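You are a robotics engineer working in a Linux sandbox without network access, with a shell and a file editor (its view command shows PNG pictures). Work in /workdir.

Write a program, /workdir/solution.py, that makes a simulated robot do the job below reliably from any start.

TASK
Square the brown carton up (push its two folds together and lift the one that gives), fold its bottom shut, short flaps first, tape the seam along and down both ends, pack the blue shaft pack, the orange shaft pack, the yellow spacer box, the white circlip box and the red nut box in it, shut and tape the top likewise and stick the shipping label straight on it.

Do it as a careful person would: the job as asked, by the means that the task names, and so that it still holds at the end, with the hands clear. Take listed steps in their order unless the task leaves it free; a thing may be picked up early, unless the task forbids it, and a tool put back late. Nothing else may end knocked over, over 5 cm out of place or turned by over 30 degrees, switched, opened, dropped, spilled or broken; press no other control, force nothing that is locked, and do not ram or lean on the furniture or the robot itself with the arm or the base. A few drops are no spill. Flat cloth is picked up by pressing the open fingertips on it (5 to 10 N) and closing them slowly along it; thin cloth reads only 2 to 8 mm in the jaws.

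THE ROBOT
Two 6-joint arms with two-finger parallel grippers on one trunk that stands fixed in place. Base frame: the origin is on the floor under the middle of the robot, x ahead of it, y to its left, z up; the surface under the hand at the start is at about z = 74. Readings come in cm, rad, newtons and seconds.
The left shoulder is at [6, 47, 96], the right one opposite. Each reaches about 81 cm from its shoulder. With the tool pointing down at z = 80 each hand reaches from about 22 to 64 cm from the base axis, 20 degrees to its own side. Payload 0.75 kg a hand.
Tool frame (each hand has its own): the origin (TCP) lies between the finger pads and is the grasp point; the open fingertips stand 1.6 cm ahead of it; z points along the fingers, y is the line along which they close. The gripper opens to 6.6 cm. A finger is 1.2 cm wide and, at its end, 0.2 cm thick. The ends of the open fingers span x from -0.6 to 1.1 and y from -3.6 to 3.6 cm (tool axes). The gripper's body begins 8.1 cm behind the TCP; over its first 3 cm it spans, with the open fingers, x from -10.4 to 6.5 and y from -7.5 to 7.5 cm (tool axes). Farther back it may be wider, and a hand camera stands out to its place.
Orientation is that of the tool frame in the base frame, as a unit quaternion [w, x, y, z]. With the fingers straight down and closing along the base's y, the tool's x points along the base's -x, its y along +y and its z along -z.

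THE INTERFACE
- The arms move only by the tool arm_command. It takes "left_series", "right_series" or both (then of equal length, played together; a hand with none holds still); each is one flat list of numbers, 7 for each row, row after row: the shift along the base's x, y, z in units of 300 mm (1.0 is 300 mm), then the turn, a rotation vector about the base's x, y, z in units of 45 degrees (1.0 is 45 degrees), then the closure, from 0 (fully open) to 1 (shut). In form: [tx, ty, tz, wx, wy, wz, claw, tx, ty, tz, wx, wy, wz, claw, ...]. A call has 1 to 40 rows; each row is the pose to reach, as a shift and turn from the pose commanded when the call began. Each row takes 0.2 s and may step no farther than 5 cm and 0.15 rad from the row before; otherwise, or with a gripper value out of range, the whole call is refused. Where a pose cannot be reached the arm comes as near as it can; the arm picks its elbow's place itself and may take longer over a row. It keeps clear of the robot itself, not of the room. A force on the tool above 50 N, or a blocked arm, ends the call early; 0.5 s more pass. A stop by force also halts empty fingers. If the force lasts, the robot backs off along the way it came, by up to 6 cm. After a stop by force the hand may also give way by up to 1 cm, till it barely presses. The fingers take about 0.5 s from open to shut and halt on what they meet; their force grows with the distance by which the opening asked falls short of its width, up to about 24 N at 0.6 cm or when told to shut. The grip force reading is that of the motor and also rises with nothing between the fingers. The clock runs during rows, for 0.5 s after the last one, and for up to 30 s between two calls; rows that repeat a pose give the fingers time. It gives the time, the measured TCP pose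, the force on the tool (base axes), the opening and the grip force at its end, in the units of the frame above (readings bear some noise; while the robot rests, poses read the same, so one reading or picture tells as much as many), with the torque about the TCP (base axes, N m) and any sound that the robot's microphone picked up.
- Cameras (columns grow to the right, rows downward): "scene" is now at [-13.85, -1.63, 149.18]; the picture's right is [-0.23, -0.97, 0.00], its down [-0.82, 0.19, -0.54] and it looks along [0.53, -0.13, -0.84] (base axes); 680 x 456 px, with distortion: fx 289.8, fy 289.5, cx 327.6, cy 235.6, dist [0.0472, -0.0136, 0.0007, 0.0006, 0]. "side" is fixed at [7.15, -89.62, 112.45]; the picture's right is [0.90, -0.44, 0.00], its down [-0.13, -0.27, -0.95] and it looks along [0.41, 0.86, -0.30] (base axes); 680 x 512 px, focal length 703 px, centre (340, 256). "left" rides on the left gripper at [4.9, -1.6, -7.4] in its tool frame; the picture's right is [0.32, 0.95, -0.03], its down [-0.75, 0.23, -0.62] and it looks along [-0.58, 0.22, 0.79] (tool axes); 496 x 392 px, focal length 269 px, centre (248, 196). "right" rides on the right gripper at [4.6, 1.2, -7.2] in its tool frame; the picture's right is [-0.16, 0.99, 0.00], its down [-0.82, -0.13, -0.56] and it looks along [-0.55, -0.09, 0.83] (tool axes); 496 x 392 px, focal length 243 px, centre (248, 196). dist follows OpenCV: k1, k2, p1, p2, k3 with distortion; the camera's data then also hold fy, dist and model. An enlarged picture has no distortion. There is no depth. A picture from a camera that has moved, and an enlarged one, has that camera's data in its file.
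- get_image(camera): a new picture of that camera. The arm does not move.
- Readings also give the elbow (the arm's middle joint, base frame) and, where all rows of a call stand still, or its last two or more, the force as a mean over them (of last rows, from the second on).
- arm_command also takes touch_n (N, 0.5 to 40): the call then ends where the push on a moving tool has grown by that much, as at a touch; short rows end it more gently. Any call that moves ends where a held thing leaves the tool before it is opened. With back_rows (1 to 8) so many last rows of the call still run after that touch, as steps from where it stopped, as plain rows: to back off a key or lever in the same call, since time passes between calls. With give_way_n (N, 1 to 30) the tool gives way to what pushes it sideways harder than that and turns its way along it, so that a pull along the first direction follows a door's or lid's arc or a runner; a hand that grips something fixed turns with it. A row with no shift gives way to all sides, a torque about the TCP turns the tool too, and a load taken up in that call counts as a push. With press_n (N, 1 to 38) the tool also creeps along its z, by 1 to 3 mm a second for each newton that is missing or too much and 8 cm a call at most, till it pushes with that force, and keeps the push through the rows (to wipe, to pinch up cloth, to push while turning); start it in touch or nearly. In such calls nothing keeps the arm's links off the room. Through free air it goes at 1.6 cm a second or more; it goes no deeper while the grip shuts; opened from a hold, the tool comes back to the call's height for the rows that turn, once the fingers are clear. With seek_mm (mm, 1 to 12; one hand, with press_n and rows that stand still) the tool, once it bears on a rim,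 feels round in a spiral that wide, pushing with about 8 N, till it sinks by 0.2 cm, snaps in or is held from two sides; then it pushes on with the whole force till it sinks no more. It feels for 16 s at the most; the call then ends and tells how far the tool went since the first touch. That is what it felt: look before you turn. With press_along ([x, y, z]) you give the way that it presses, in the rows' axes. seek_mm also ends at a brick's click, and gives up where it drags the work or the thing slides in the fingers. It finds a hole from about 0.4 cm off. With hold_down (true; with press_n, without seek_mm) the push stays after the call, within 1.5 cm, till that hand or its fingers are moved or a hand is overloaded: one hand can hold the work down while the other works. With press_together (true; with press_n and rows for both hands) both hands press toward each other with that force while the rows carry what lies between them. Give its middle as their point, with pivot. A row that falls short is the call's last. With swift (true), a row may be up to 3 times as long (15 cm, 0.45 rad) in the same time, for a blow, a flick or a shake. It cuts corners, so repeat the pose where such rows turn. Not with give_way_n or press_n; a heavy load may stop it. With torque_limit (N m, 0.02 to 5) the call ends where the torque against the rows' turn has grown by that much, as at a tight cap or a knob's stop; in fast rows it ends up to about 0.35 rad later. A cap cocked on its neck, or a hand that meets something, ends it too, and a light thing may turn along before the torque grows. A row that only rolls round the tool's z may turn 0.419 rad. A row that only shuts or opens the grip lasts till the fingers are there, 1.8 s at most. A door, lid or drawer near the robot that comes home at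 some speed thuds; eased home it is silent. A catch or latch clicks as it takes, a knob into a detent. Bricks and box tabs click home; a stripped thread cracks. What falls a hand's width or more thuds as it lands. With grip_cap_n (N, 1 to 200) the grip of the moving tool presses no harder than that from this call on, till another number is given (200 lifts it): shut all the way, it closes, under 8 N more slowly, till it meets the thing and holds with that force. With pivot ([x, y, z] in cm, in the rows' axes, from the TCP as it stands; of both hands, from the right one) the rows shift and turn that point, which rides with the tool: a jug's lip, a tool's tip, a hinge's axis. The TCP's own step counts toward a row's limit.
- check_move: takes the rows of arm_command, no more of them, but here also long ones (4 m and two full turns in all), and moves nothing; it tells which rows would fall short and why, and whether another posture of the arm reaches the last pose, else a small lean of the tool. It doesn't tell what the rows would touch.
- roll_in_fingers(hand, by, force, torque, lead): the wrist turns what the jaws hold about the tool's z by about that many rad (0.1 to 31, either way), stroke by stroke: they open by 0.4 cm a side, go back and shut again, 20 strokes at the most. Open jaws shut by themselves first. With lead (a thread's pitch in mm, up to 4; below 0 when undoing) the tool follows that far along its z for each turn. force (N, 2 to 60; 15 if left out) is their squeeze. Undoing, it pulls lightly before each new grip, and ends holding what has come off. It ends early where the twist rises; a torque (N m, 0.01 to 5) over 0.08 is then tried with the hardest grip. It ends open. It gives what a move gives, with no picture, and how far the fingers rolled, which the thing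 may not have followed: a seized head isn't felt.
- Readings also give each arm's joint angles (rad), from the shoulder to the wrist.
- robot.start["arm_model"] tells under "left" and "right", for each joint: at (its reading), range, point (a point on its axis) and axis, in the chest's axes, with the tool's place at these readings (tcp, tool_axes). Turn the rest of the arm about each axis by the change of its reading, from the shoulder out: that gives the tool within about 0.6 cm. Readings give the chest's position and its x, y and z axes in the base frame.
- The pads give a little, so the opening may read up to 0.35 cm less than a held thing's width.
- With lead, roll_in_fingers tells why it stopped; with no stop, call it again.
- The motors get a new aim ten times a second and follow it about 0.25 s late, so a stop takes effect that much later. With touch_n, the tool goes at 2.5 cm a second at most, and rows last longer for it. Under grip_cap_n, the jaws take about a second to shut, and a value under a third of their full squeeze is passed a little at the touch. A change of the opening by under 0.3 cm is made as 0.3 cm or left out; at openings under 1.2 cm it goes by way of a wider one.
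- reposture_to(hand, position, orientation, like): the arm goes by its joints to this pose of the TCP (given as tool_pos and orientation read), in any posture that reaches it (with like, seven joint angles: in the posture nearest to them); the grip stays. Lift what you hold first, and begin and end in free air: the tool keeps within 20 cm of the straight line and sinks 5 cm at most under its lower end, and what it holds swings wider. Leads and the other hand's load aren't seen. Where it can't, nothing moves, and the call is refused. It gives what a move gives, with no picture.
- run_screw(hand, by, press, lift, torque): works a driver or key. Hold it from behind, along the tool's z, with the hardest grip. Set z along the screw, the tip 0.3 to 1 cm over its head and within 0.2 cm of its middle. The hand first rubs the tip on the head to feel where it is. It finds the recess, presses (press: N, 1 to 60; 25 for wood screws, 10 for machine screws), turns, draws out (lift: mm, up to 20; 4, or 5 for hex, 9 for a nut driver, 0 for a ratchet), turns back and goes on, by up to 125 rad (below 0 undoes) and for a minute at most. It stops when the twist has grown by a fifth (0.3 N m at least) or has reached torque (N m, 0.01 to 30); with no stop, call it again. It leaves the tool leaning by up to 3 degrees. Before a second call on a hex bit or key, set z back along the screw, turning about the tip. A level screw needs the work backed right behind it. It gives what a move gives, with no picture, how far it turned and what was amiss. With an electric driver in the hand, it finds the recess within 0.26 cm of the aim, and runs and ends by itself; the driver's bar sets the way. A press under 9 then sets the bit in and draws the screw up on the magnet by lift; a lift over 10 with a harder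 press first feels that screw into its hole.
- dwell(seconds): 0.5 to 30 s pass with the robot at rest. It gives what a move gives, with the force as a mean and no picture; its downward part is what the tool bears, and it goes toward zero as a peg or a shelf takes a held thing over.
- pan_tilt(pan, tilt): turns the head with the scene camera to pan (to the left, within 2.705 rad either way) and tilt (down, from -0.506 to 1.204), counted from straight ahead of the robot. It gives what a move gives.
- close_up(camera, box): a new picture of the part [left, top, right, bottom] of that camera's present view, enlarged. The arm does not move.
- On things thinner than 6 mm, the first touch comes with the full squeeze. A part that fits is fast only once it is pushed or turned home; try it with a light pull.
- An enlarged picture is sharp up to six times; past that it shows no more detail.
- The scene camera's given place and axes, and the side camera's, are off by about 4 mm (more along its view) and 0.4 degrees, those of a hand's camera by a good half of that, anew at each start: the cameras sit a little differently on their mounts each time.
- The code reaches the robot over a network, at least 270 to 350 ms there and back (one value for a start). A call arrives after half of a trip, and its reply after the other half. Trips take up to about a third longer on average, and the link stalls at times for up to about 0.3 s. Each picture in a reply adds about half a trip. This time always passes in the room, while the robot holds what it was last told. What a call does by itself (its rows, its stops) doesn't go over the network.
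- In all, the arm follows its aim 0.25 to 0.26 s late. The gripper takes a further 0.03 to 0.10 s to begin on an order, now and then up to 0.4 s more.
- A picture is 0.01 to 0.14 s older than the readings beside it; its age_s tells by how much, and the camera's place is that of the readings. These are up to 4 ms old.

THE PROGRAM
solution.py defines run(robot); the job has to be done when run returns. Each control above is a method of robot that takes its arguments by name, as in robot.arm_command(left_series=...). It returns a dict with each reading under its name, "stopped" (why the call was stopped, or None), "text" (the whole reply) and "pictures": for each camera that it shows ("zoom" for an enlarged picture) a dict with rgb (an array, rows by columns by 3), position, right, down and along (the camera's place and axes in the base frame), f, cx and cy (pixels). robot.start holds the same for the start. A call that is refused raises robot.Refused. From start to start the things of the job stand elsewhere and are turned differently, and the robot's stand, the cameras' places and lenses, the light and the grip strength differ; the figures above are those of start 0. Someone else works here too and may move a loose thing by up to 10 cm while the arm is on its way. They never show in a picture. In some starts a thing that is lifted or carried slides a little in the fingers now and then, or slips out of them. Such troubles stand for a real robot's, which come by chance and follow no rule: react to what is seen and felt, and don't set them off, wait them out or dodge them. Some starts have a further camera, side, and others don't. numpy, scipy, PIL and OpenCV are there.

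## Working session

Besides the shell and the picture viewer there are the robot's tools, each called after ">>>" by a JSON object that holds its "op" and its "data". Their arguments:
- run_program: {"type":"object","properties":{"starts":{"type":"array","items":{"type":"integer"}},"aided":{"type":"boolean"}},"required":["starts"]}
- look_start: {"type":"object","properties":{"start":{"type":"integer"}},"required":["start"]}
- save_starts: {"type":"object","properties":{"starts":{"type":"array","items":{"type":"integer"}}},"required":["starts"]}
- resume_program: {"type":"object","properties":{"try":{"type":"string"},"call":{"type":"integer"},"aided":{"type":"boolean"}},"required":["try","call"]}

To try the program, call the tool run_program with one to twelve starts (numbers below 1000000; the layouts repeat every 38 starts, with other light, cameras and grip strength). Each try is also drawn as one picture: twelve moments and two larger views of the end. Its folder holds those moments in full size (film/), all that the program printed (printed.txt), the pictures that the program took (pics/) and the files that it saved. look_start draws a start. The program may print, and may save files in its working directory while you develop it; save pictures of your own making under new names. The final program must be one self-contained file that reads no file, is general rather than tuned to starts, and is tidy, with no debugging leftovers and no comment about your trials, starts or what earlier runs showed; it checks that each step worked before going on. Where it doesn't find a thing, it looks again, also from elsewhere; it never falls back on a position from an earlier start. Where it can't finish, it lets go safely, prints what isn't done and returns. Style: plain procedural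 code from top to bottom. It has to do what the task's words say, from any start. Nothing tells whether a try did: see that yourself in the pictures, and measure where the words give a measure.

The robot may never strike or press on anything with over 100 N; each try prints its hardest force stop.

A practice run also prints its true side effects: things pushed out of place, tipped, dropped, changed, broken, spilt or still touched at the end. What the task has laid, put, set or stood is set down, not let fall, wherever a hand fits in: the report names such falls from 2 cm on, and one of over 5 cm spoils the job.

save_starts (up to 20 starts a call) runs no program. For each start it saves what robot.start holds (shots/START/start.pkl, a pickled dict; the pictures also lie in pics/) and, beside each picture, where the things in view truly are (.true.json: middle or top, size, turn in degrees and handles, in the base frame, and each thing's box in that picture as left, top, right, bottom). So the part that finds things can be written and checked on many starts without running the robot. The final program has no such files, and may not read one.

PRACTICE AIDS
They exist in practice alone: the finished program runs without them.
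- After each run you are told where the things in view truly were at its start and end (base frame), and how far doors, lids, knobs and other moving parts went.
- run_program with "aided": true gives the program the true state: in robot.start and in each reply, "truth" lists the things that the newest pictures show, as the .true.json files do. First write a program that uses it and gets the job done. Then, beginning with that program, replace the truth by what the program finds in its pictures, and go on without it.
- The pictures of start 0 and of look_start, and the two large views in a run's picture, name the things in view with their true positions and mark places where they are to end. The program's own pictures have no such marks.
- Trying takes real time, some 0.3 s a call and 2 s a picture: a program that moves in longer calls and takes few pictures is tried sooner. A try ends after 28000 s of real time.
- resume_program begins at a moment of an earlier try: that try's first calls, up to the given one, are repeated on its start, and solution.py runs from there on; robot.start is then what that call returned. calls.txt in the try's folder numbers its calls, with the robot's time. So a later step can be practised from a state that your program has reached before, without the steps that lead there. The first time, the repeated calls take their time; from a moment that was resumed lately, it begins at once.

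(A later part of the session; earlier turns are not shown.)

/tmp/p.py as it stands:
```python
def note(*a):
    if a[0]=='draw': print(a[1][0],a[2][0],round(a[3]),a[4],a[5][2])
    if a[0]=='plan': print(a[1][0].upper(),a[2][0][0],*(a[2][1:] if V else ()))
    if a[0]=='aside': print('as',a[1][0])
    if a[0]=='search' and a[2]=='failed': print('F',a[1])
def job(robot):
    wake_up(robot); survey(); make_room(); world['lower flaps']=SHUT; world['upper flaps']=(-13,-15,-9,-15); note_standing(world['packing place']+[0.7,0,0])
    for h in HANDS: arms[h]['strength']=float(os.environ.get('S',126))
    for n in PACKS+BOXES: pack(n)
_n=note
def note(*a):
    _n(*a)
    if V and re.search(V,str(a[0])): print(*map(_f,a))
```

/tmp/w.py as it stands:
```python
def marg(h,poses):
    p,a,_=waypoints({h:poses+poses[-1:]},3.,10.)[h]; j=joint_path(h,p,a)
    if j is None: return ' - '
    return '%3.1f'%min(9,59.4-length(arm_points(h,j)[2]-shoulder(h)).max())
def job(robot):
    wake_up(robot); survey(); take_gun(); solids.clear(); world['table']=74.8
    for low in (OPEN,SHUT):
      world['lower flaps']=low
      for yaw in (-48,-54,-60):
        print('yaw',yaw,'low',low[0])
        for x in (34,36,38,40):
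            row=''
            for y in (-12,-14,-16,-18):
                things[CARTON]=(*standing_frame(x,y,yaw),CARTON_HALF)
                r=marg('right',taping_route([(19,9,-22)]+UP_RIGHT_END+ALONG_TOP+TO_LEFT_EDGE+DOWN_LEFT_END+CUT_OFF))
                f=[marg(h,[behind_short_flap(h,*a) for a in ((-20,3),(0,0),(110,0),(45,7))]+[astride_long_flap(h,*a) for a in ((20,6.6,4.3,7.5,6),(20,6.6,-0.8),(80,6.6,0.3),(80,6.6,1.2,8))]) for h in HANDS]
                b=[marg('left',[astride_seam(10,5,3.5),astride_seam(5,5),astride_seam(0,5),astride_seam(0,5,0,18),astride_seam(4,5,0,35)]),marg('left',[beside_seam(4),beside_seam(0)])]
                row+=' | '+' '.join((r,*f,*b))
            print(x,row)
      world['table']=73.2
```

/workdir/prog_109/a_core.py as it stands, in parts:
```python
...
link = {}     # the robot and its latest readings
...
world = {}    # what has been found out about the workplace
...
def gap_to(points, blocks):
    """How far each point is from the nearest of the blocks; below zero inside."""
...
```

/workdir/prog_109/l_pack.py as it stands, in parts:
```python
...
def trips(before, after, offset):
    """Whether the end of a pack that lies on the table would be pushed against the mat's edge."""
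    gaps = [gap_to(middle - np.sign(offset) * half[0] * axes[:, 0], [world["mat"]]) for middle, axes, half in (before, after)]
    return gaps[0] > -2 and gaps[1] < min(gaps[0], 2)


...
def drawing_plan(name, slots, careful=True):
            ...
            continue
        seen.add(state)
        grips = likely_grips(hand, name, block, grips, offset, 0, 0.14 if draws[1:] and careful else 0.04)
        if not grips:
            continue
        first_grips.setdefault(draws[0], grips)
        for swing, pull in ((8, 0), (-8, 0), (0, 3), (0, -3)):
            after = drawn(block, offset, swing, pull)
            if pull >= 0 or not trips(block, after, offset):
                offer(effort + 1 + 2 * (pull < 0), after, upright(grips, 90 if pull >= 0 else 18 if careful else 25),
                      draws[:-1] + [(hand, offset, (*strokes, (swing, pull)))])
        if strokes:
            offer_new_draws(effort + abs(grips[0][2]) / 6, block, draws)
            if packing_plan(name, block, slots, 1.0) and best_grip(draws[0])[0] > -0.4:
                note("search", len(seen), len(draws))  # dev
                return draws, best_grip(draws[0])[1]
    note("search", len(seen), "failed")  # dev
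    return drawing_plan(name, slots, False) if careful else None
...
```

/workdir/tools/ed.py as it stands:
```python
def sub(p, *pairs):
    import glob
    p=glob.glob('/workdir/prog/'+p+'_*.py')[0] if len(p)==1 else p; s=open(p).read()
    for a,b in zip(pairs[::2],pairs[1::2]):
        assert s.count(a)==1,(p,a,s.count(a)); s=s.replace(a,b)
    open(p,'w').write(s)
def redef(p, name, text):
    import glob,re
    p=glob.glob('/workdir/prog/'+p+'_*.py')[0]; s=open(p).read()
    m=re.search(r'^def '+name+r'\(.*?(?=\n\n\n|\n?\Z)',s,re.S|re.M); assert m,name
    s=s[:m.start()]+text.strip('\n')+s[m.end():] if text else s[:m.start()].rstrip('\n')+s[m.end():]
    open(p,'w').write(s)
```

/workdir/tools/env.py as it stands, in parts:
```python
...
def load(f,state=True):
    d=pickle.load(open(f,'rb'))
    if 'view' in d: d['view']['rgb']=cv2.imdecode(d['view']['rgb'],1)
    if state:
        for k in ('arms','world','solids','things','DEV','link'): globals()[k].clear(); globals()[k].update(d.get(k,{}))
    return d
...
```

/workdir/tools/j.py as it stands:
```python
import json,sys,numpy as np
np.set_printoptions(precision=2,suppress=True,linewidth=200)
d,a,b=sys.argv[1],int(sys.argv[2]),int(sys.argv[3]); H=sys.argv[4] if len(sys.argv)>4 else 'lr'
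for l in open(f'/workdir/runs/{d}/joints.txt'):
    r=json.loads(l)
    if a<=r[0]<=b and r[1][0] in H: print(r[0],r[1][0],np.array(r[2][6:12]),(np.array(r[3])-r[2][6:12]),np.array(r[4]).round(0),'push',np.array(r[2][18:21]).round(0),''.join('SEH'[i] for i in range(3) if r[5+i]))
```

View /workdir/v/a.png

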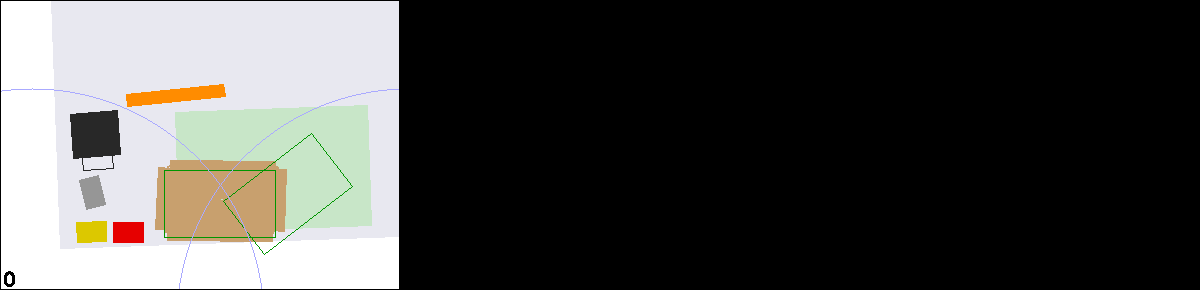

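```bash
cd /workdir && cat prog/d_things.py
```

```text
# ------------------------------------------------------------------ finding the things

PACKS = ("blue shaft pack", "orange shaft pack")
BOXES = ("yellow spacer box", "white circlip box", "red nut box")
CARTON, GUN, LABEL = "brown carton", "red tape gun", "white shipping label"
HALF_SIZES = {**dict.fromkeys(PACKS, (12.3, 1.5, 1.4)), **dict.fromkeys(BOXES, (3.72, 2.5, 1.87)),
              CARTON: (21.5, 13.1, 0.77), GUN: (15.35, 6.25, 2.9), LABEL: (5.7, 3.8, 0.01)}
FEEDER_HEIGHT = 7.5
WORK_AREA = (np.array([49.0, -14.0, 78.0]), np.eye(3), np.array([30.0, 72.0, 9.0]))
HALF_LENGTH, HALF_WIDTH, BOARD, FLAP = 13.5, 8.0, 0.4, 8.0   # the carton's inside, its board and its flaps
HINGE_HEIGHTS = (5.1, 4.7, 5.1, 4.7)                         # above the walls' middle: near, right, far and left flap
OPEN, SHUT = (0, 0, 0, 0), (90, 90, 90, 90)                  # the angles of these flaps
SPREAD, HALF_OPEN = (-15, -15, -15, -15), (34, 86, 34, 86)
MAT = 0.2
GUN_HUB = np.array([3.55, 1.0, 0.0])


def carton_blocks(middle, axes, upper, lower, corner_angle=90.0):
    """Each wall with its upper and its lower flap; upper and lower give the flaps' angles."""
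    slant, blocks = heading(corner_angle), []
    for k, (along, hinge) in enumerate(zip((X, slant, -X, -slant), HINGE_HEIGHTS)):
        half, out = (HALF_LENGTH, HALF_WIDTH)[k % 2], np.array([along[1], -along[0], 0])
        centre = (-HALF_WIDTH * slant, HALF_LENGTH * X, HALF_WIDTH * slant, -HALF_LENGTH * X)[k] + BOARD / 2 * out
        blocks.append((centre, [along, out, Z], [half, BOARD / 2, hinge]))
        for up, angle in ((Z, upper[k]), (-Z, lower[k])):
            c, s = cos_sin(angle)
            blocks.append((centre + hinge * up + (FLAP / 2 - 0.1) * (c * up - s * out), [along, c * out + s * up, c * up - s * out],
                           [half - 0.3, BOARD / 2, FLAP / 2 + 0.1]))
    return [(middle + axes @ centre, axes @ np.transpose(rows), np.array(half)) for centre, rows, half in blocks]


def as_parts(blocks):
    return [corners_of(*block) for block in blocks]


def gun_blocks(middle, axes):
    """The tape gun's handle, head and roll. Its x points to its head."""
    blocks = [([-8.85, -1.7, 0], 0, [6.45, 1.2, 1.7]), ([12, -3.6, 0], 0, [3.7, 2.8, 2.9])]
    blocks += [(GUN_HUB, yaw, [5.4, 2.2, 2.9]) for yaw in (0, 45, 90, 135)]
    return [(middle + axes @ centre, axes @ turn(Z, yaw), np.array(half)) for centre, yaw, half in blocks]


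def gun_parts(middle, axes):
    """The tape gun's red parts: its handle and the hub of its roll."""
    rim = np.array([heading(angle) for angle in range(0, 360, 20)])
    handle = [[x, -1.7 + i * y, j * z] for x in (-15.3, -2.4) for y, z in ((1.05, 1.3), (0.6, 1.75)) for i in (-1, 1) for j in (-1, 1)]
    return [middle + np.array(part) @ axes.T for part in (handle, GUN_HUB + 2.45 * Z + 3.75 * rim)]


def as_block(name, numbers):
    """Middle, axes and half sizes of a thing on the table, from its x, y, yaw, scale and extra height."""
    x, y, yaw, scale, lift = numbers
    half = scale * np.array(HALF_SIZES[name])
    return np.array([x, y, world["table"] + lift + (FEEDER_HEIGHT if name == LABEL else half[2])]), turn(Z, yaw), half


def looks_of(name, block):
    """The shapes that a thing's colour may take. Of a white box, any side may be as dark as the table."""
    middle, axes, _ = block
    corners = corners_of(*block)
    if name == CARTON:
        return [as_parts(carton_blocks(middle, axes @ turn(X, 90), OPEN, OPEN, 2.0))]
    if name == GUN:
        return [gun_parts(middle, axes)]
    if name == "white circlip box":
        return [[corners[[1, 3, 5, 7] + feet]] for feet in ([0, 2, 4, 6], [], [0, 2], [0, 4])]
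    return [[corners]]


def sightings(name, view):
    """Fits of a thing to each patch of its colour in the work area: (merit, agreement, share seen, numbers)."""
    hidden = hidden_part(view, as_parts(solids.get(CARTON, []) if name != CARTON else []))
    spread = np.array([3, 3, 30, 0.03 if name in BOXES else 1e-4, 1e-4 if world["table felt"] else 1.0])
    anchor = np.vstack(looks_of(name, as_block(name, [0, 0, 0, 1, 0]))[0][:1 if name == GUN else None]).mean(0)
    others = [block for other in PACKS + BOXES + (LABEL,) if other != name for block in solids.get(other, [])]
    for mask in colour_masks(view, name.split()[0]):
        edges = edge_pixels(mask, hidden)
        for contour in cv2.findContours(mask, cv2.RETR_EXTERNAL, cv2.CHAIN_APPROX_SIMPLE)[0]:
            if cv2.contourArea(contour) < 100:
                continue
            spot = point_at(view, np.array(cv2.minAreaRect(contour)[0]), anchor[2])
            area = cv2.contourArea(cv2.convexHull(contour)) / pixels_per_cm(view, spot) ** 2
            sight = spot + np.outer([0, 1.5, 3], unit(camera_pose(view)[0] - spot))
            if not 5 < area < 12 * np.prod(HALF_SIZES[name][:2]) or gap_to(spot, [WORK_AREA]) > 0 or gap_to(sight, others).min() < 0.3:
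                continue
            guesses = [[*(spot - turn(Z, yaw) @ anchor)[:2], yaw, 1, 0] for yaw in range(-180, 180, 12)]
            if name in things and gap_to(spot, [things[name]]) < 1:
                guesses.append([*things[name][0][:2], yaw_of(things[name][1][:, 0]), 1, 0])
            for k in range(len(looks_of(name, as_block(name, guesses[0])))):
                numbers, agreement, seen = fit_outline(view, edges, hidden, lambda n: looks_of(name, as_block(name, n))[k], guesses, spread)
                if abs(numbers[3] - 1) < 0.125:
                    yield agreement ** 2 * seen * area ** 0.15, agreement, seen, numbers


def note_place(name, block):
    things[name] = middle, axes, _ = block
    solids[name] = gun_blocks(middle, axes) if name == GUN else [block]
    if name == LABEL:
        solids[name].append((middle + axes @ [3, 0, -FEEDER_HEIGHT / 2], axes, np.array([5.5, 5.9, FEEDER_HEIGHT / 2])))


def outline_of(block):
    middle, axes, half = block
    return middle + np.array([[x, y, 0] for x in np.linspace(-1, 1, 2 + int(half[0])) for y in (-1, 0, 1)]) * half @ axes.T


def gap_to_others(name, block):
    return gap_to(outline_of(block), all_but(name)).min()


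def spotted(name, view, least_seen):
    """Looks for a thing in one view and, if enough of its outline shows, notes where it is."""
    fits = [fit for fit in sightings(name, view) if fit[1] > 0.7 and fit[2] > least_seen]
    dev_view("spot_" + name.split()[0] + name.split()[-1], view)  # dev
    if not fits:
        note("not spotted", name, view["camera"])  # dev
        return False
    numbers = max(fits, key=lambda fit: fit[0])[3]
    if name != GUN and heading(numbers[2]) @ (X if name == LABEL else -Y) < 0:
        numbers[2] += 180
    note_place(name, as_block(name, numbers))
    dev_spotted(name, view, max(fits, key=lambda fit: fit[0])[1:])  # dev
    return True


def confirmed(name, view):
    """Whether a view shows a thing about where it is thought to be. If so, its place is corrected."""
    middle, axes, half = things[name]

    def block(numbers):
        return middle + axes @ numbers[:3], axes @ turn(Z, numbers[3]), half

    hidden = hidden_part(view, as_parts(solids[CARTON]) if name != CARTON else ())
    end_on = name in PACKS and view["camera"] in HANDS   # such a view tells little about the place along the pack
    guesses, spread = [[way, 0, 0, 0] for way in ((0,) if end_on else (0, 3, -3, 6, -6, 9, -9))], [0.06 if end_on else 0.7, 0.7, 0.03, 4]
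    numbers, agreement, seen = max((best_fit(view, name.split()[0], hidden, lambda n: looks_of(name, block(n))[k], guesses, spread)
                                    for k in range(len(looks_of(name, things[name])))), key=lambda fit: fit[1])
    dev_view("conf_" + name.split()[0] + name.split()[-1], view, parts=looks_of(name, block(numbers))[0])  # dev
    if agreement < 0.7 or seen < 0.3 or length(numbers[:2]) > 1.8 or abs(numbers[3]) > 10:
        note("not confirmed", name, view["camera"], numbers, agreement, seen)  # dev
        return False
    note_place(name, block(numbers * [1, 1, 0, 1]))
    dev_spotted(name, view, (agreement, seen))  # dev
    return True


def look_around(pan=-0.15):
    """Turns the head to the work area and gives views of its left, middle and right part."""
    ask("pan_tilt", pan=pan, tilt=0.85)
    look("scene")
    middle, axes, half = WORK_AREA
    return [look_closely(corners_of(middle + y * Y, axes, [half[0] - 4, half[1] - 42, 0]), 0) for y in (0, 40, -40)]


def searched_out(name, views):
    """Looks closely at the likeliest patches in wide views until one of them is the thing."""
    fits = sorted((fit for view in views for fit in sightings(name, view)), key=lambda fit: -fit[0])
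    tried = []
    for block in (as_block(name, fit[3]) for fit in fits):
        if len(tried) < 4 and all(length(block[0] - place) > 6 for place in tried):
            tried.append(block[0])
            if spotted(name, look_closely(corners_of(*block), 5), 0.6):
                return True
    return False


def peek(hand, target):
    """Brings a hand's camera above a point and gives its view, or None where the arm cannot get there."""
    away = unit((target - shoulder(hand)) * FLAT)
    for back, height, angle in itertools.product((4, 10, 16), (20, 27), (-15, 0, 15)):
        pose = (target - back * away + height * Z, tool(lean(away, angle), x=-away), FULL_OPENING)
        if room_along(hand, [pose]) > 3:
            travel(hand, [pose])
            return look(hand)
    return None


def find(name):
    """Finds a thing on the table, where it was last seen or elsewhere, and gives its middle, axes and half sizes."""
    if name in things:
        view = look_closely(corners_of(*things[name]), 5)
        if spotted(name, view, 0.6) or confirmed(name, view):
            return things[name]
    free_hands = [hand for hand in HANDS if not arms[hand]["holds"]]
    spots = [things[name][0]] if name in things else []
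    for pan in (-0.15, 0.1):
        for spot in spots:
            hand = min(free_hands, key=lambda hand: length(spot - shoulder(hand)))
            view = peek(hand, spot)
            if view and spotted(name, view, 0.5):
                return things[name]
        for hand in free_hands:
            park(hand)
        if searched_out(name, look_around(pan)):
            return things[name]
        spots = [np.array([x, y, world["table"]]) for y in (35, 8, -18, -45) for x in (32, 60)]
    raise Trouble(f"the {name} is not to be found")
```

```bash
cd /workdir && grep -n "table top" prog/*.py; grep -n "def gap_to_others" -A14 prog/*.py; grep -n "table" runs/109_start17/log.txt | head
```

```text
prog/e_calibrate.py:168:    world["table top"] = (mat_middle + 17 * axes[:, 1], axes, np.array([54.0, 35.0, 99.0]))
prog/l_pack.py:264:    spots = spots[(gap_to(spots, [world["table top"]]) < -3.2) & (gap_to(spots, all_but(name)) > 4.5)]
prog/d_things.py:107:def gap_to_others(name, block):
prog/d_things.py-108-    return gap_to(outline_of(block), all_but(name)).min()
prog/d_things.py-109-
prog/d_things.py-110-
prog/d_things.py-111-def spotted(name, view, least_seen):
prog/d_things.py-112-    """Looks for a thing in one view and, if enough of its outline shows, notes where it is."""
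prog/d_things.py-113-    fits = [fit for fit in sightings(name, view) if fit[1] > 0.7 and fit[2] > least_seen]
prog/d_things.py-114-    dev_view("spot_" + name.split()[0] + name.split()[-1], view)  # dev
prog/d_things.py-115-    if not fits:
prog/d_things.py-116-        note("not spotted", name, view["camera"])  # dev
prog/d_things.py-117-        return False
prog/d_things.py-118-    numbers = max(fits, key=lambda fit: fit[0])[3]
prog/d_things.py-119-    if name != GUN and heading(numbers[2]) @ (X if name == LABEL else -Y) < 0:
prog/d_things.py-120-        numbers[2] += 180
prog/d_things.py-121-    note_place(name, as_block(name, numbers))
5:130 table 74.60 by size 74.91
```

```bash
cd /workdir && python3 - <<'E'
exec(open('/workdir/tools/ed.py').read())
sub('l', '''            if pull >= 0 or not trips(block, after, offset):
''', '''            if gap_to(after[0], [world["table top"]]) < -5 and (pull >= 0 or not trips(block, after, offset)):
''')
E
cat tools/fakes.py; cat tools/p.py; cat tools/dryall.sh; cat tools/dry3.py
```

```text
def explain(hand,poses,ignore=AT_WORK):
    points,axes,op=waypoints({hand:poses+poses[-1:]},3.0,10.0)[hand]; o=postures_for(hand,points,axes); m=joint_margin(o)
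    for k in range(len(o)): print(hand,points[k],o[k,0],o[k,1,3:],m[k],clearance(hand,o[k,:1],op.max(),ignore))
if os.environ.get('X'):
    _mr=most_room
    def most_room(hand,options,route,ignore=(),enough=1.5):
        options=list(options); r=_mr(hand,options,route,ignore,enough)
        if r[0]<0: print(r); explain(hand,route(*r[1]),ignore); sys.exit()
        return r
def spotted(n,*a):
    note_place(n,things[n]); return True
def dev_gun(*a): pass
def gripped(*a): return True
def heard(s): return 9
def see_in_hand(h): pass
def dev_inside(h): pass
def worst(hand,poses,ignore=AT_WORK):
    p,a,op=waypoints({hand:poses+poses[-1:]},3.0,10.0)[hand]; j=joint_path(hand,p,a)
    if j is None:
        o=postures_for(hand,p,a); m=joint_margin(o).max(1); k=m.argmin(); return 'unreach %d/%d'%(k,len(m)),o[k,0].round(2),round(m[k],2)
    c=clearance(hand,j,op.max(),ignore); k=c.argmin(); P,r=arm_balls(hand,j[k:k+1],op.max()); P=P[0]
    g={n:gap_to(P,b)-r for n,b in solids.items() if n not in ignore}; g['plat']=np.hypot(np.maximum(P[:,0]-18,0),np.maximum(P[:,2]-83.5,0))-1.2-r
    if 'table' not in ignore: g['table']=P[:,2]-world['table']-r
    n=min(g,key=lambda n:g[n].min()); return '%.1f at %d/%d'%(c[k],k,len(c)),n,int(g[n].argmin()),round(float(g[n].min()),1)
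def dev_label(t): pass

def snap(extra=()):
    k=4; im=np.full((290,400,3),255,np.uint8)
    def px(p): return np.int32(np.c_[(55-p[:,1])*k,(86-p[:,0])*k])
    def poly(b,c,t=-1):
        h=cv2.convexHull(px(corners_of(*b))); cv2.fillConvexPoly(im,h,c) if t<0 else cv2.polylines(im,[h],True,c,1)
    col={'blue':(0,80,255),'orange':(255,140,0),'yellow':(220,200,0),'white':(150,150,150),'red':(230,0,0),'brown':(200,160,110)}
    poly(world['table top'],(232,232,240)); poly(world['mat'],(200,230,200))
    for n in things:
        for b in solids.get(n,[]): poly(b,(40,40,40) if n==LABEL else col[n.split()[0]],1 if b[2][2]<0.1 else -1)
    for P in ('packing place','taping place'): poly((*standing_frame(*world[P]),CARTON_HALF),(0,150,0),1)
    for b in extra: poly(b,(255,0,255),1)
    for h in HANDS: cv2.circle(im,px(shoulder(h)[None])[0].tolist(),int(58*k),(170,170,255),1)
    cv2.putText(im,str(Rb.s),(3,285),0,0.6,(0,0,0),2); cv2.rectangle(im,(0,0),(399,289),(0,0,0),1); np.save(f'/tmp/snap_{Rb.s}.npy',im)
confirmed=spotted
def tape_shows(v,spots): return np.full(len(spots),world['upper flaps'][2]>72)
def see_label_in_hand(r): return (0,0)
def label_lies_straight(): return True
def dev_near(*a): pass

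_rk=rake_nearer
def rake_nearer(n):
    p=raking_plan(n); _rk(n); r=raking_route(n,*p[1]); m,R,h=things[n]; d=r[3][0]-r[2][0]; d=d-unit(d)*0.8
    if n in BOXES or not p[1][1]: note_place(n,(m+d,R,h))
    else:
        e=np.sign((r[2][0]-m)@R[:,0]); a=m-e*h[0]*R[:,0]; b=m+e*h[0]*R[:,0]+d; note_place(n,((a+b)/2,turn(Z,yaw_of(e*(b-a))),h))
# packing only, from st/N.pkl, with noise
exec(open('/workdir/tools/w.py').read())
rng=np.random.default_rng(int(os.environ.get('SEED',0))); last={}
_n=note
def note(*a):
    if a[0]=='draw': last.update(hand=a[2],grip=a[5]); print(a[1][0].upper(),a[2][0],'%+d'%a[3],a[4],*a[5][1:])
    elif a[0]=='search' and (a[1]>500 or a[2]=='failed'): print('s',*a[1:])
    elif a[0]=='aside': print('a')
    elif a[0]=='expected':
        n=last['name']; m,R,h=things[n]; away=R[:,1]*np.sign(R[:,1]@(m-shoulder(last['hand'])))
        note_place(n,(m+away*abs(last['grip'][2])**2/2500+rng.normal(0,0.2,3)*FLAT,turn(Z,rng.normal(0,1))@R,h))
    elif V: _n(*a)
def job(r):
    load(f'/workdir/st/{Rb.s}.pkl'); link['robot']=r; d=rng.normal(0,0.4,3)*FLAT+0.3*X
    if os.environ.get('SWAP'): a,b=(things[n] for n in PACKS); note_place(PACKS[0],b); note_place(PACKS[1],a)
    for h in HANDS: arms[h]['strength']=float(os.environ.get('S',126))
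    for n in PACKS+(LABEL,GUN): m,R,h=things[n]; note_place(n,(m+d,R,h))
    for n in PACKS+BOXES*(not os.environ.get('NB')): last['name']=n; pack(n)
#!/bin/bash
# dryall.sh exp.py [starts]: two processes; output sorted in /tmp/all.txt
cd /workdir; E=$1; shift; S=${@:-$(seq 0 37)}; export OMP_NUM_THREADS=1 OPENBLAS_NUM_THREADS=1; rm -f /tmp/dry_*.txt
echo $S | tr ' ' '\n' | xargs -P2 -I{} sh -c "timeout ${T:-200} python3 -u tools/dry3.py $E {} > /tmp/dry_{}.txt 2>&1"
for s in $S; do echo "[$s] $(sed 's/ shaft pack//; s/ spacer box\| circlip box\| nut box//; s/.run:[0-9]*., //g; s/.dev_trouble:[0-9]*., //; s/^ *//' /tmp/dry_$s.txt | tr '\n' ';')"; done > /tmp/all.txt
# dry3.py exp.py starts... : ideal robot, vision replaced by expectation
import sys; A=sys.argv[1:]
exec(open('/workdir/tools/env.py').read())
sys.path.insert(0,'/workdir/tools'); from lay import truth
V=os.environ.get('V')
def note(*a):
    if V and re.search(V,str(a[0])): print('  ',*map(_f,a))
def show(*a): pass
def angles(*a): pass
def ckpt(n=''): DEV['stage']=n
class Rb:
    Refused=KeyError
    def rd(s): return dict(link['readings'],text='',stopped=None,clock=Rb.t,pictures=dict(Rb.start['pictures'],zoom=Rb.start['pictures']['scene']))
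    def arm_command(s,**kw):
        for h in HANDS:
            if h+'_series' in kw:
                r=np.array(kw[h+'_series']).reshape(-1,7); r=np.vstack([np.zeros(7),r]); R=matrix_of(r[:,3:6]*np.pi/4)
                assert len(r)<=41 and length(np.diff(r[:,:3],axis=0)).max()*30<=5 and angle_between(R[1:],R[:-1]).max()<=0.15,'step'
        Rb.t+=0.2*len(r)+0.7
        return s.rd()
    def __getattr__(s,n): return lambda **kw:s.rd()
def dev_moved(h,row,stop,o): link['readings'][h+'_joint angles']=list(np.insert(row[6:12],2,0)); link['readings'][h+'_width']=max(row[21],0.25)
def survey():
    T=truth(Rb.s); world['table']=T['yellow spacer box']['foot_top_z'][0] if 'yellow spacer box' in T else 74; world['table felt']=True
    solids["back of the table"] = [([102, 0, 90], np.eye(3), [25, 100, 25])]; look('scene')
    for n in HALF_SIZES:
        t=T.get(n.replace('white ship','ship'))
        if not t: continue
        c=np.array(t['centre'])+(8*heading(t['yaw']) if n==CARTON else 0); yaw=t['yaw']+90*(n==LABEL)
        if n!=GUN and heading(yaw)@(X if n==LABEL else -Y)<0: yaw+=180
        note_place(n,as_block(n,[*c[:2],yaw,t['size'][0]/7.44 if n in BOXES else 1,0]))
    note_place(GUN,as_block(GUN,[*json.load(open('/workdir/tools/guns.json'))[str(Rb.s)],1,0])); m=json.load(open('/workdir/tools/mats.json'))[str(Rb.s)]; note_table(np.array([*m[:2],world['table']]),turn(Z,m[2]))
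    try: feel_table()
    except Trouble as e:
        if 'not felt' not in str(e): raise

def find(n): return things[n]
def fit_carton(blocks,guesses,spread,least=0):
    if len(guesses)==7 and guesses[0][3]>95: guesses=guesses[1:]
    solids[CARTON]=blocks(guesses[0]); return guesses[0]
if os.path.exists('/workdir/tools/fakes.py'): exec(open('/workdir/tools/fakes.py').read())
exec(open(A[0]).read())
for s in (range(38) if A[1]=='all' else map(int,A[1:])):
    Rb.s=s; Rb.t=0; Rb.start=pickle.load(open(f'/workdir/shots/{s}/start.pkl','rb')); DEV['n']=0; DEV.pop('left',0); t0=time.time()
    try: job(Rb()); print(s,'ok',round(Rb.t),DEV['n'],round(time.time()-t0,1))
    except Trouble as e: snap(); print(s,'TROUBLE',e,[f'{f.name}:{f.lineno}' for f in traceback.extract_tb(e.__traceback__)][1:])
```

```bash
cd /workdir && sed -n 140,191p prog/e_calibrate.py; cat prog/f_square.py
```

```text
            break
    move(left=[(spot + 8 * Z, fingers, 0)])
    park("left")
    if not felt or shift_between(find(CARTON), (middle, axes, half)) > 2:
        raise Trouble("the carton is not felt where it is seen")
    world.update({"table": height - 1.06 + 0.6 * fingers[2, 0], "table felt": True})
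    note("table", world["table"], "by size", middle[2] - half[2])  # dev


def find_table():
    """Finds the green mat, and with it the table's edges and two places for the carton that both hands reach."""
    def shape(numbers):
        return [corners_of(np.array([*numbers[:2], world["table"] + MAT]), turn(Z, numbers[2]), [24, 15, 0])]

    middle, axes, _ = things[CARTON]
    guesses = [np.add([*middle[:2], yaw_of(axes[:, 0])], shift) for shift in itertools.product((-4, 0, 4), range(-6, 7, 3), range(-20, 21, 5))]
    view = look_closely(corners_of(*things[CARTON]), 10)
    hidden = hidden_part(view, as_parts([block for name in things for block in solids[name]]))
    (x, y, yaw), agreement, _ = best_fit(view, "green", hidden, shape, guesses, [3, 3, 10])
    dev_view("mat", view, parts=shape([x, y, yaw])); note("mat", x, y, yaw, agreement, _)  # dev
    if agreement < 0.5:
        raise Trouble("the mat is not to be found")
    note_table(np.array([x, y, world["table"]]), turn(Z, yaw))


def note_table(mat_middle, axes):
    """The table's top goes on for 30 cm to the left of the mat, and for 3 cm in front of it."""
    world["mat"] = (mat_middle, axes, np.array([24.0, 15.0, 99.0]))
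    world["table top"] = (mat_middle + 17 * axes[:, 1], axes, np.array([54.0, 35.0, 99.0]))
    front = mat_middle - 18 * axes[:, 1]
    edge = front[0] - (front[1] + 4) * axes[0, 0] / axes[1, 0]
    ahead = max(np.clip(edge - 23, -2, 0), edge - 30)
    world["packing place"] = np.array([35 + ahead, min(0.6 * ahead, max(mat_middle[1] + 19, -4)), -90])
    packs = np.vstack([outline_of(things[name]) for name in PACKS])
    steady = min(edge + 11.5, 42.0)   # nearer than this, the left hand's push would tip the carton over the mat's edge
    places = [np.array([x, np.interp(x, [39, 43], [-17, -15]), -52.5]) for x in np.maximum(np.linspace(37.5, 35, 6), steady)]
    world["taping place"] = max(places, key=lambda place: min(gap_to(packs, [(*standing_frame(*place), CARTON_HALF + 20 * Z)]).min(), 1.8))


def survey():
    """Finds all things roughly, calibrates clear of them, and then finds them exactly."""
    solids["back of the table"] = [([102, 0, 90], np.eye(3), [25, 100, 25])]
    names = (CARTON, LABEL, GUN, *PACKS, *sorted(BOXES, key=lambda name: "white" in name))
    views = look_around()
    for name in names:
        if not searched_out(name, views):
            find(name)
    calibrate()
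    feel_table()
    for name in names:
        find(name)
    find_table()
# ------------------------------------------------------------------ squaring the carton

END, FLANK = HALF_LENGTH + BOARD / 2, HALF_WIDTH + BOARD / 2   # from the carton's middle to its walls
CARTON_HALF = np.array([HALF_LENGTH + BOARD, HALF_WIDTH + BOARD, HINGE_HEIGHTS[0] + BOARD / 2])
AT_WORK = (CARTON, *HANDS)                                     # what hands that work on the carton may come near
PAST_UPRIGHT = 101.0                                           # from this corner angle on, a push from above leans the carton over
ROOMY_FOLD = np.array([41.0, 8.0, 0.0])                        # with its left fold here, the flat carton suits both arms


def fit_carton(blocks, guesses, spread, least=0.57):
    """Fits blocks(numbers) to a new picture of the carton, and searches for it if need be. The numbers begin with x, y and yaw."""
    def shape(numbers):
        return as_parts(blocks(numbers))

    def fitted(border, groups):
        view = look_closely(np.vstack([part for group in groups for part in shape(group[0])]), border)
        fit = max((best_fit(view, "brown", hidden_part(view), shape, group, spread, 0.35) for group in groups), key=lambda fit: fit[1] * fit[2])
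        dev_view("carton", view, parts=shape(fit[0]), guesses=guesses); note("carton fit", *fit); angles()  # dev
        return fit[0], fit[1] * (fit[2] > 0.3)

    numbers, agreement = fitted(5, [[guess] for guess in guesses])
    if agreement < 0.7:
        steps = (0, 3.5, -3.5, 7, -7, 10.5, -10.5)
        shifts = np.pad(list(itertools.product(steps, steps, (0, 15, -15))), ((0, 0), (0, len(spread) - 3)))
        numbers, agreement = fitted(5, [[fitted(15, [guess + shifts for guess in guesses])[0]], [numbers]])
    if agreement < least:
        raise Trouble("the carton is not as expected")
    solids[CARTON] = blocks(numbers)
    return numbers


def lying_frame(x, y, yaw, corner_angle, tilt=0.0):
    """Middle and axes of the carton while it lies on a long wall with its left fold at x, y."""
    axes = turn(Z, yaw) @ turn(Y, -tilt) @ turn(X, 90)
    return [x, y, world["table"] + MAT + BOARD] + axes @ (HALF_LENGTH * X + HALF_WIDTH * heading(corner_angle)), axes


def see_lying(fold, u, likely_angles, tilts=(0,)):
    """Gives the lying carton's left fold, its u and the angle at that fold."""
    x, y, yaw, angle, _ = fit_carton(lambda n: carton_blocks(*lying_frame(*n), OPEN, OPEN, n[3]),
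                                     [np.array([*fold[:2], yaw_of(u), angle, tilt]) for tilt in tilts for angle in likely_angles],
                                     [2, 2, 8, 15, 0.3 + max(tilts)])
    things[CARTON], world["corner angle"] = (*lying_frame(x, y, yaw, angle), CARTON_HALF), angle
    return np.array([x, y, fold[2]]), heading(yaw), angle


def behind_left_fold(fold, u, up, slant, swivel):
    """The pose in which the left fingertips stand on the mat as a stop for the left fold."""
    toward = turn(Z, swivel) @ u
    return fold - 0.7 * u + (up - 0.5) * Z, tool(lean(toward, slant), x=-Z), 0


def leaving_left_fold(fold, u):
    return [behind_left_fold(fold - way * u, u, up, PAST_UPRIGHT - 44, 0) for way, up in ((2, 1.3), (3.5, 3), (6, 9))]


def right_fold(fold, u, angle):
    c, s = cos_sin(angle)
    return fold + 2 * (HALF_LENGTH + HALF_WIDTH * c) * u + 2 * HALF_WIDTH * s * Z


def against_right_fold(fold, u, angle, up, slant):
    """The pose in which both right fingertips push on the right fold."""
    rise = cos_sin(angle)[1]
    return right_fold(fold, u, angle) + (0.1 + 0.5 * rise) * u + (up - 0.5 * rise) * Z, tool(lean(-u, slant), x=u), 3.3


def astride_right_fold(fold, u, angle, up=0.0, swivel=50.0):
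    """The pose with one right fingertip on the upper wall and the other behind the right wall."""
    fingers = turn(Z, -swivel) @ turn(u, -18) @ tool(lean(-u, 33), x=u)
    behind = right_fold(fold, u, angle) + np.interp(angle, [78, 90, 135], [0.4, 0.7, 2.4]) * u + (up - 1.5) * Z
    return behind + FULL_OPENING / 2 * fingers[:, 1], fingers, FULL_OPENING


def raising_routes(fold, u, angle, slide, left_slant, swivel, right_slant):
    """{hand: poses} that open the carton to just past upright. Meanwhile it slides to the right, so that the left hand has room to lean back."""
    routes = {hand: [] for hand in HANDS}
    for t in np.linspace(0, 1, 14):
        rising, share = angle + t * (PAST_UPRIGHT - angle), min(1.5 * t, 1)
        place, up = fold + share * slide * u, np.interp(t, [0, 0.15, 1], [0, 0.7, 1.3])
        routes["left"].append(behind_left_fold(place - 0.4 * t * u, u, up, max(left_slant, rising - 44), (1 - share) * swivel))
        routes["right"].append(against_right_fold(place, u, rising, -0.15, right_slant) if rising < 54 else
                               astride_right_fold(place, u, rising, np.interp(rising, [80, 95], [0.7, 0]), np.interp(rising, [58, 78], [0, 50])))
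    return routes


def squaring_plan(fold, u, angle):
    """The least room that the hands will have, and (slide, left slant, left swivel, right slant)."""
    turns = sorted(itertools.product((20, 16, 25, 30, 36), (0, 20, -20, 40)), key=lambda pair: abs(pair[0] - 20) + abs(pair[1]) / 2)
    ignore = (*AT_WORK, "table")
    left_room, turned = most_room("left", [(max(slant, angle - 44), swivel) for slant, swivel in turns], lambda *turned: [
        behind_left_fold(fold + way * u, u, up, *turned) for way, up in ((-2, 6), (-1, 0), (1, 0))], ignore)
    right_room, (slant,) = most_room("right", [(33,), (29,), (38,), (25,)], lambda slant: [
        against_right_fold(fold + 1.5 * u, u, angle, up, slant) for up in (6, 0)], ignore)
    swept = np.array([fold + way * u + up * Z + side * np.cross(Z, u) for side in range(-13, 14, 2)
                      for way, up in [(-out, out) for out in range(12)] + [(way, 0) for way in range(16, 29, 2)]])
    rooms = {}
    for slide in range(0, 13, 2):
        routes, place = raising_routes(fold, u, angle, slide, *turned, slant), fold + slide * u
        routes["left"] += leaving_left_fold(place, u)
        routes["right"] += [astride_right_fold(place, u, *row) for row in ((135,), (84, 5))]
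        rooms[slide] = min(gap_to(swept + slide * u, all_but(CARTON)).min(), *(room_along(hand, routes[hand][3:], ignore) for hand in HANDS))
        if rooms[slide] > 1.5:
            break
    slide = max(rooms, key=rooms.get)
    note("roomiest", left_room, turned, right_room, slant, rooms[slide], slide)  # dev
    return min(left_room, right_room, rooms[slide]), (slide, *turned, slant)


def dragging_route(hand, places, slant, way, side, roll):
    """Poses that set a hand's pads on the flat carton, take it through the places (left fold, axes) and leave it."""
    fold, axes = places[0]
    away = unit((fold + axes @ [way, side, 0] - shoulder(hand)) * FLAT) @ axes
    fingers = tool(lean(away, slant), x=-away) @ turn(Z, roll)
    return [in_frame(place, [way, side, up], fingers, 4.0) for place, up in [(places[0], 7), *((place, 0.6) for place in places), (places[-1], 7)]]


def drag_to_roomier_place(fold, u, angle, room):
    """Slides the carton under the pads of both hands to where it is easier to open. Tells whether there was such a place."""
    rim = np.array([[way, side, 0] for way in np.linspace(0, 43, 23) for side in np.linspace(-13, 13, 14)])
    needed = min(gap_to(fold + rim @ turn(Z, yaw_of(u)).T, all_but(CARTON)).min() - 0.2, 1.0)
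    for share, shift in itertools.product((0.3, 0.5, 0.7, 1.0), (0 * X, -3 * X, 3 * X, -5 * Y, 5 * Y)):
        places = [(fold + t * (share * (ROOMY_FOLD - fold) * FLAT + shift), turn(Z, yaw_of(u) - t * share * (90 + yaw_of(u))))
                  for t in np.linspace(0, 1, 7)]
        if (min(gap_to(place + rim @ axes.T, all_but(CARTON)).min() for place, axes in places) >= needed
                and squaring_plan(places[-1][0], places[-1][1][:, 0], angle)[0] > max(room + 0.5, 0.3)):
            break
    else:
        return False
    spots = {"left": itertools.product((17, 22, 30), (3,), (-5, -10, 0, 5), (0, 40, -40)),
             "right": itertools.product((17,), (26, 21, 33), (0, 5, 9), (0, 40, -40))}
    routes = {hand: dragging_route(hand, places, *roomiest(hand, spots[hand], functools.partial(dragging_route, hand, places), (*AT_WORK, "table")))
              for hand in HANDS}
    for hand in HANDS:
        travel(hand, routes[hand])
    if length(see_lying(fold, u, [angle])[0] - fold) < 1:
        along(routes, 1, 2, step=0.8)
        exert(left=-6 * Z, right=-6 * Z)
        along(routes, 2, -1, step=1, swing=3)
        exert(left=0 * Z, right=0 * Z)
        along(routes, -1, None)
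        things[CARTON] = (*lying_frame(*places[-1][0][:2], yaw_of(places[-1][1][:, 0]), angle), CARTON_HALF)
    return True


def take_folds(fold, u, angle, plan, height, force):
    """Brings the hands to the folds. Of a flat carton, they push these together and lift the right one.

    Gives the corner angle that the carton has then, or None if it has been moved or did not give.
    It gives only if the right fingertips push close to the crease; height is how far above it they aim.
    """
    first = {hand: poses[0] for hand, poses in raising_routes(fold, u, angle, *plan).items()}

    def at(hand, back, up=0.0):
        return first[hand][0] - SIDE[hand] * back * u + (up + height * (hand == "right")) * Z, *first[hand][1:]

    def lifted(more):
        return {"left": [first["left"]], "right": [against_right_fold(fold, u, angle + more, height - 0.15, plan[-1])]}

    for hand, poses in raising_routes(fold, u, angle, *plan).items():
        travel(hand, [at(hand, 1.3, 6)] + poses)
    with_both(at, [(1.3, 2)])
    if length(see_lying(fold, u, [angle])[0] - fold) < 0.6:
        move(step=0.6, left=[at("left", back) for back in (0.5, 0, 0)], right=[at("right", back) for back in (1.4, 0.9, -0.1)])
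        if angle > 12:
            return angle
        note("touch", height, pose_now("left")[0][2] - fold[2], pose_now("right")[0][2] - fold[2] - 0.56)  # dev
        exert(left=force * u, right=-force * u)
        note("push", force, pose_now("left")[0][2] - fold[2], pose_now("right")[0][2] - fold[2] - 0.56, [(pose_now(hand)[0] - pose_sent(hand)[0]) @ u * SIDE[hand] for hand in HANDS])  # dev
        if sum((pose_now(hand)[0] - pose_sent(hand)[0]) @ u * SIDE[hand] for hand in HANDS) < 1.8:
            move(step=0.5, **lifted(14))
            if see_lying(fold, u, angle + np.array([14, 0, 7, 22]), (0, 5))[2] > angle + 7:
                move(step=1, push={"left": 4 * u, "right": -4 * u}, **lifted(22))
                return angle + 22
        move(step=0.5, push=dict.fromkeys(HANDS, 0 * u), **lifted(3))
    with_both(at, [(1.3, 1), (1.3, 6)])
    return None


def raise_fold(fold, u, angle, plan):
    """Opens the carton between the hands until the right hand alone can hold it. Gives its left fold, u and corner angle."""
    routes = raising_routes(fold, u, angle, *plan)
    along(routes, 1, 9, step=1, push={"left": u, "right": -u})
    along(routes, 9, None, step=0.6, push={"right": -8 * Z - 2 * u})
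    show("forked")  # dev
    place = fold + plan[0] * u
    held = see_lying(place, u, (PAST_UPRIGHT, 70, 40), (0, 3))[2] > 93
    if not held:
        move(step=1, push={"right": 0 * Z}, right=[shifted("right", 6 * Z + u)])
    move(step=1, push={"left": 0 * u}, left=leaving_left_fold(place, u))
    park("left")
    return see_lying(place, u, (PAST_UPRIGHT, 115, 70, 40))


def lean_over(fold, u, angle, seconds):
    """The right hand, astride the right fold, leans the carton to the left as far as it goes until the creases have set."""
    move(step=0.8, push={"right": -4 * Z}, right=[astride_right_fold(fold, u, leaning) for leaning in np.linspace(angle + 4, 135, 8)])
    ask("dwell", seconds=seconds)
    look("scene"); angles("over"); show("over", ["right"])  # dev
    move(step=0.8, push={"right": 0 * Z}, right=[astride_right_fold(fold, u, leaning) for leaning in np.linspace(130, 90, 9)])
    move(step=1, right=[astride_right_fold(fold, u, 84, up) for up in (1, 5)])


def square_up():
    """Opens the flat carton, and folds it on past upright until it stays square."""
    tries = list(zip((0, -0.15, 0.15, -0.3, 0.3) * 2, [15] * 5 + [22] * 5))
    for _ in range(len(tries)):
        (middle, axes, _), angle = things[CARTON], world["corner angle"]
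        fold = (middle - (HALF_LENGTH + HALF_WIDTH * cos_sin(angle)[0]) * axes[:, 0]) * FLAT + (world["table"] + MAT + BOARD) * Z
        fold, u, angle = see_lying(fold, axes[:, 0], (angle, 90, 2, 22, 45, 70, 110))
        if angle > 86:
            return
        room, plan = squaring_plan(fold, u, angle)
        if room > 0.1 or angle > 30 or not drag_to_roomier_place(fold, u, angle, room):
            if room < -1:
                raise Trouble("the hands have no room at the carton's folds")
            height, force = tries.pop(0)
            opened = take_folds(fold, u, angle, plan, height - 0.5 * (12 < angle < 54), force)
            if opened:
                fold, u, held = raise_fold(fold, u, opened, plan)
                if held > 90:
                    lean_over(fold, u, held, 4 if angle < 65 else min(3 * (90 - angle), 30))
        free_hands()
    raise Trouble("the carton does not stay square")
```

```bash
cd /workdir && cat tools/w.py; cat > tools/q.py <<'E'
exec(open('/workdir/tools/w.py').read())
def job(r):
    load('/workdir/runs/'+os.environ['ST']+'.pkl'); link['robot']=r
    exec(os.environ['DO'],globals())
E
ST=109_start17/state_460 DO='pack(PACKS[1]); snap()' V='draw|search|aside|plan|expected' timeout 500 python3 tools/dry3.py tools/q.py 17
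```

```text
def note(*a):
    if a[0]=='roomiest':
        r=[x for x in a[1:] if isinstance(x,float)]
        if min(r)<float(os.environ.get('R',0)): print(DEV.get('stage','')[:12],*map(_f,a[1:]))
    if V and re.search(V,str(a[0])): print(*map(_f,a))
def dev_steps(steps):
    for h in HANDS: arms[h]['strength']=float(os.environ.get('S',126))
    return [s for s in steps if not (os.environ.get('NP') and 'packing the' in s[0])]
def dev_trouble(t): raise t
job=run
search 603 2
search 603 2
draw orange shaft pack left 7.38 RRp (0 48 25)
expected [58.2   8.22 76.  ] -99.76
search 90 1
search 90 1
draw orange shaft pack right 10.82 ppppppppp (180 36 0)
expected [ 53.62 -18.39  76.  ] -99.76
plan orange shaft pack (right (180 24 -7) (0 2.50 -4.50) 8)
17 ok 92 500 2.8
```

```bash
cd /workdir && awk '$1>=180 && $1<=290' runs/109_start24/log.txt | cut -c1-200 | grep -v ' carton (' | head -50; python3 tools/j.py 109_start24 189 194 r
```

```text
186 CKPT squaring the carton up t 372.80 cpu 30.87
187 carton fit [  41.98   -7.46 -114.66    2.42    0.09] 1.00 0.69
187 roomiest 1.86 (30 40) -1.96 25 -99.00 0
187 roomiest 1.54 (25 0) 0.27 25 1.53 2
187 roomiest 2.22 (20 0) -1.64 25 1.25 0
187 roomiest 1.72 (25 20) 2.75 33 0.37 2
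187 roomiest left 1.87 (17 3 -5 0)
187 roomiest right 3.33 (17 26 0 0)
190 carton fit [  41.95   -7.47 -114.6     2.35   -0.02] 1.00 0.49
193 ! (stopped in row 3 (right hand): the force on the tool passed its limit at 57 N (the readings are from after the stop); the commanded pose is now the measured one)
193 TROUBLE stopped in row 3 (right hand): the force on the tool passed its limit at 57 N (the readings are from after the stop); the commanded pose is now the measured one (square_up:1395 drag_to_roo
193 CKPT trouble t 391.80 cpu 33.00
210 carton fit [  41.35   -7.57 -113.12    2.39    0.01] 1.00 0.68
210 roomiest 1.52 (36 20) -1.64 25 -0.23 0
210 roomiest 1.74 (25 0) 0.69 25 1.74 2
210 roomiest left 1.90 (17 3 -5 0)
210 roomiest right 3.36 (17 26 0 0)
213 carton fit [  41.31   -7.59 -113.11    2.36   -0.04] 1.00 0.48
216 ! (stopped in row 3 (right hand): the force on the tool passed its limit at 54 N (the readings are from after the stop); the commanded pose is now the measured one)
216 TROUBLE stopped in row 3 (right hand): the force on the tool passed its limit at 54 N (the readings are from after the stop); the commanded pose is now the measured one (square_up:1395 drag_to_roo
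216 CKPT trouble t 441.60 cpu 35.54
233 carton fit [  41.39   -7.54 -111.46    2.38    0.09] 1.00 0.70
233 roomiest 1.64 (36 20) -1.65 25 0.07 0
233 roomiest 1.82 (25 0) 1.64 25 1.85 2
233 roomiest left 1.82 (17 3 -5 0)
233 roomiest right 4.13 (17 26 0 0)
236 carton fit [  41.35   -7.56 -111.39    2.33   -0.01] 1.00 0.48
239 ! (stopped in row 3 (right hand): the force on the tool passed its limit at 51 N (the readings are from after the stop); the commanded pose is now the measured one)
239 TROUBLE stopped in row 3 (right hand): the force on the tool passed its limit at 51 N (the readings are from after the stop); the commanded pose is now the measured one (square_up:1395 drag_to_roo
239 CKPT trouble t 492.80 cpu 38.01
256 carton fit [  41.41   -7.41 -109.63    2.36   -0.01] 1.00 0.72
256 roomiest 1.57 (25 40) -1.54 25 -0.07 0
256 roomiest 1.56 (20 0) 2.33 33 1.64 0
256 roomiest left 1.78 (17 3 -5 0)
256 roomiest right 4.95 (17 26 0 0)
259 carton fit [  41.39   -7.42 -109.6     2.3    -0.04] 1.00 0.51
262 ! (stopped in row 3 (right hand): the force on the tool passed its limit at 50 N (the readings are from after the stop); the commanded pose is now the measured one)
262 TROUBLE stopped in row 3 (right hand): the force on the tool passed its limit at 50 N (the readings are from after the stop); the commanded pose is now the measured one (square_up:1395 drag_to_roo
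262 CKPT trouble t 544.50 cpu 40.54
279 carton fit [  41.59   -6.88 -108.58    2.27    0.06] 1.00 0.74
279 roomiest 1.58 (30 20) -0.82 25 0.59 0
279 roomiest 1.71 (20 0) 3.09 33 1.71 0
279 roomiest left 1.93 (17 3 -5 0)
279 roomiest right 5.57 (17 26 0 0)
282 carton fit [  41.57   -6.91 -108.53    2.29   -0.03] 1.00 0.52
189 r [ 0.56 -0.02  2.51  0.02  0.34 -0.03] [-0. -0. -0.  0.  0. -0.] [2. 1. 5.] push [0. 0. 0.] E
191 r [ 0.56  0.23  2.53  0.02  0.06 -0.03] [-0.   -0.02  0.01  0.09  0.01 -0.1 ] [ -9. -11.  38.] push [0. 0. 0.] E
192 r [ 0.56  0.23  2.53  0.02  0.06 -0.03] [ 0.   -0.02  0.01  0.02  0.   -0.02] [-10.  -7.  37.] push [ 0.  0. -6.] E
193 r [ 0.55  0.26  2.47  0.13  0.09 -0.18] [ 0.01 -0.05  0.05 -0.05  0.    0.09] [-1. -0. 10.] push [ 0.  0. -6.] SE
```

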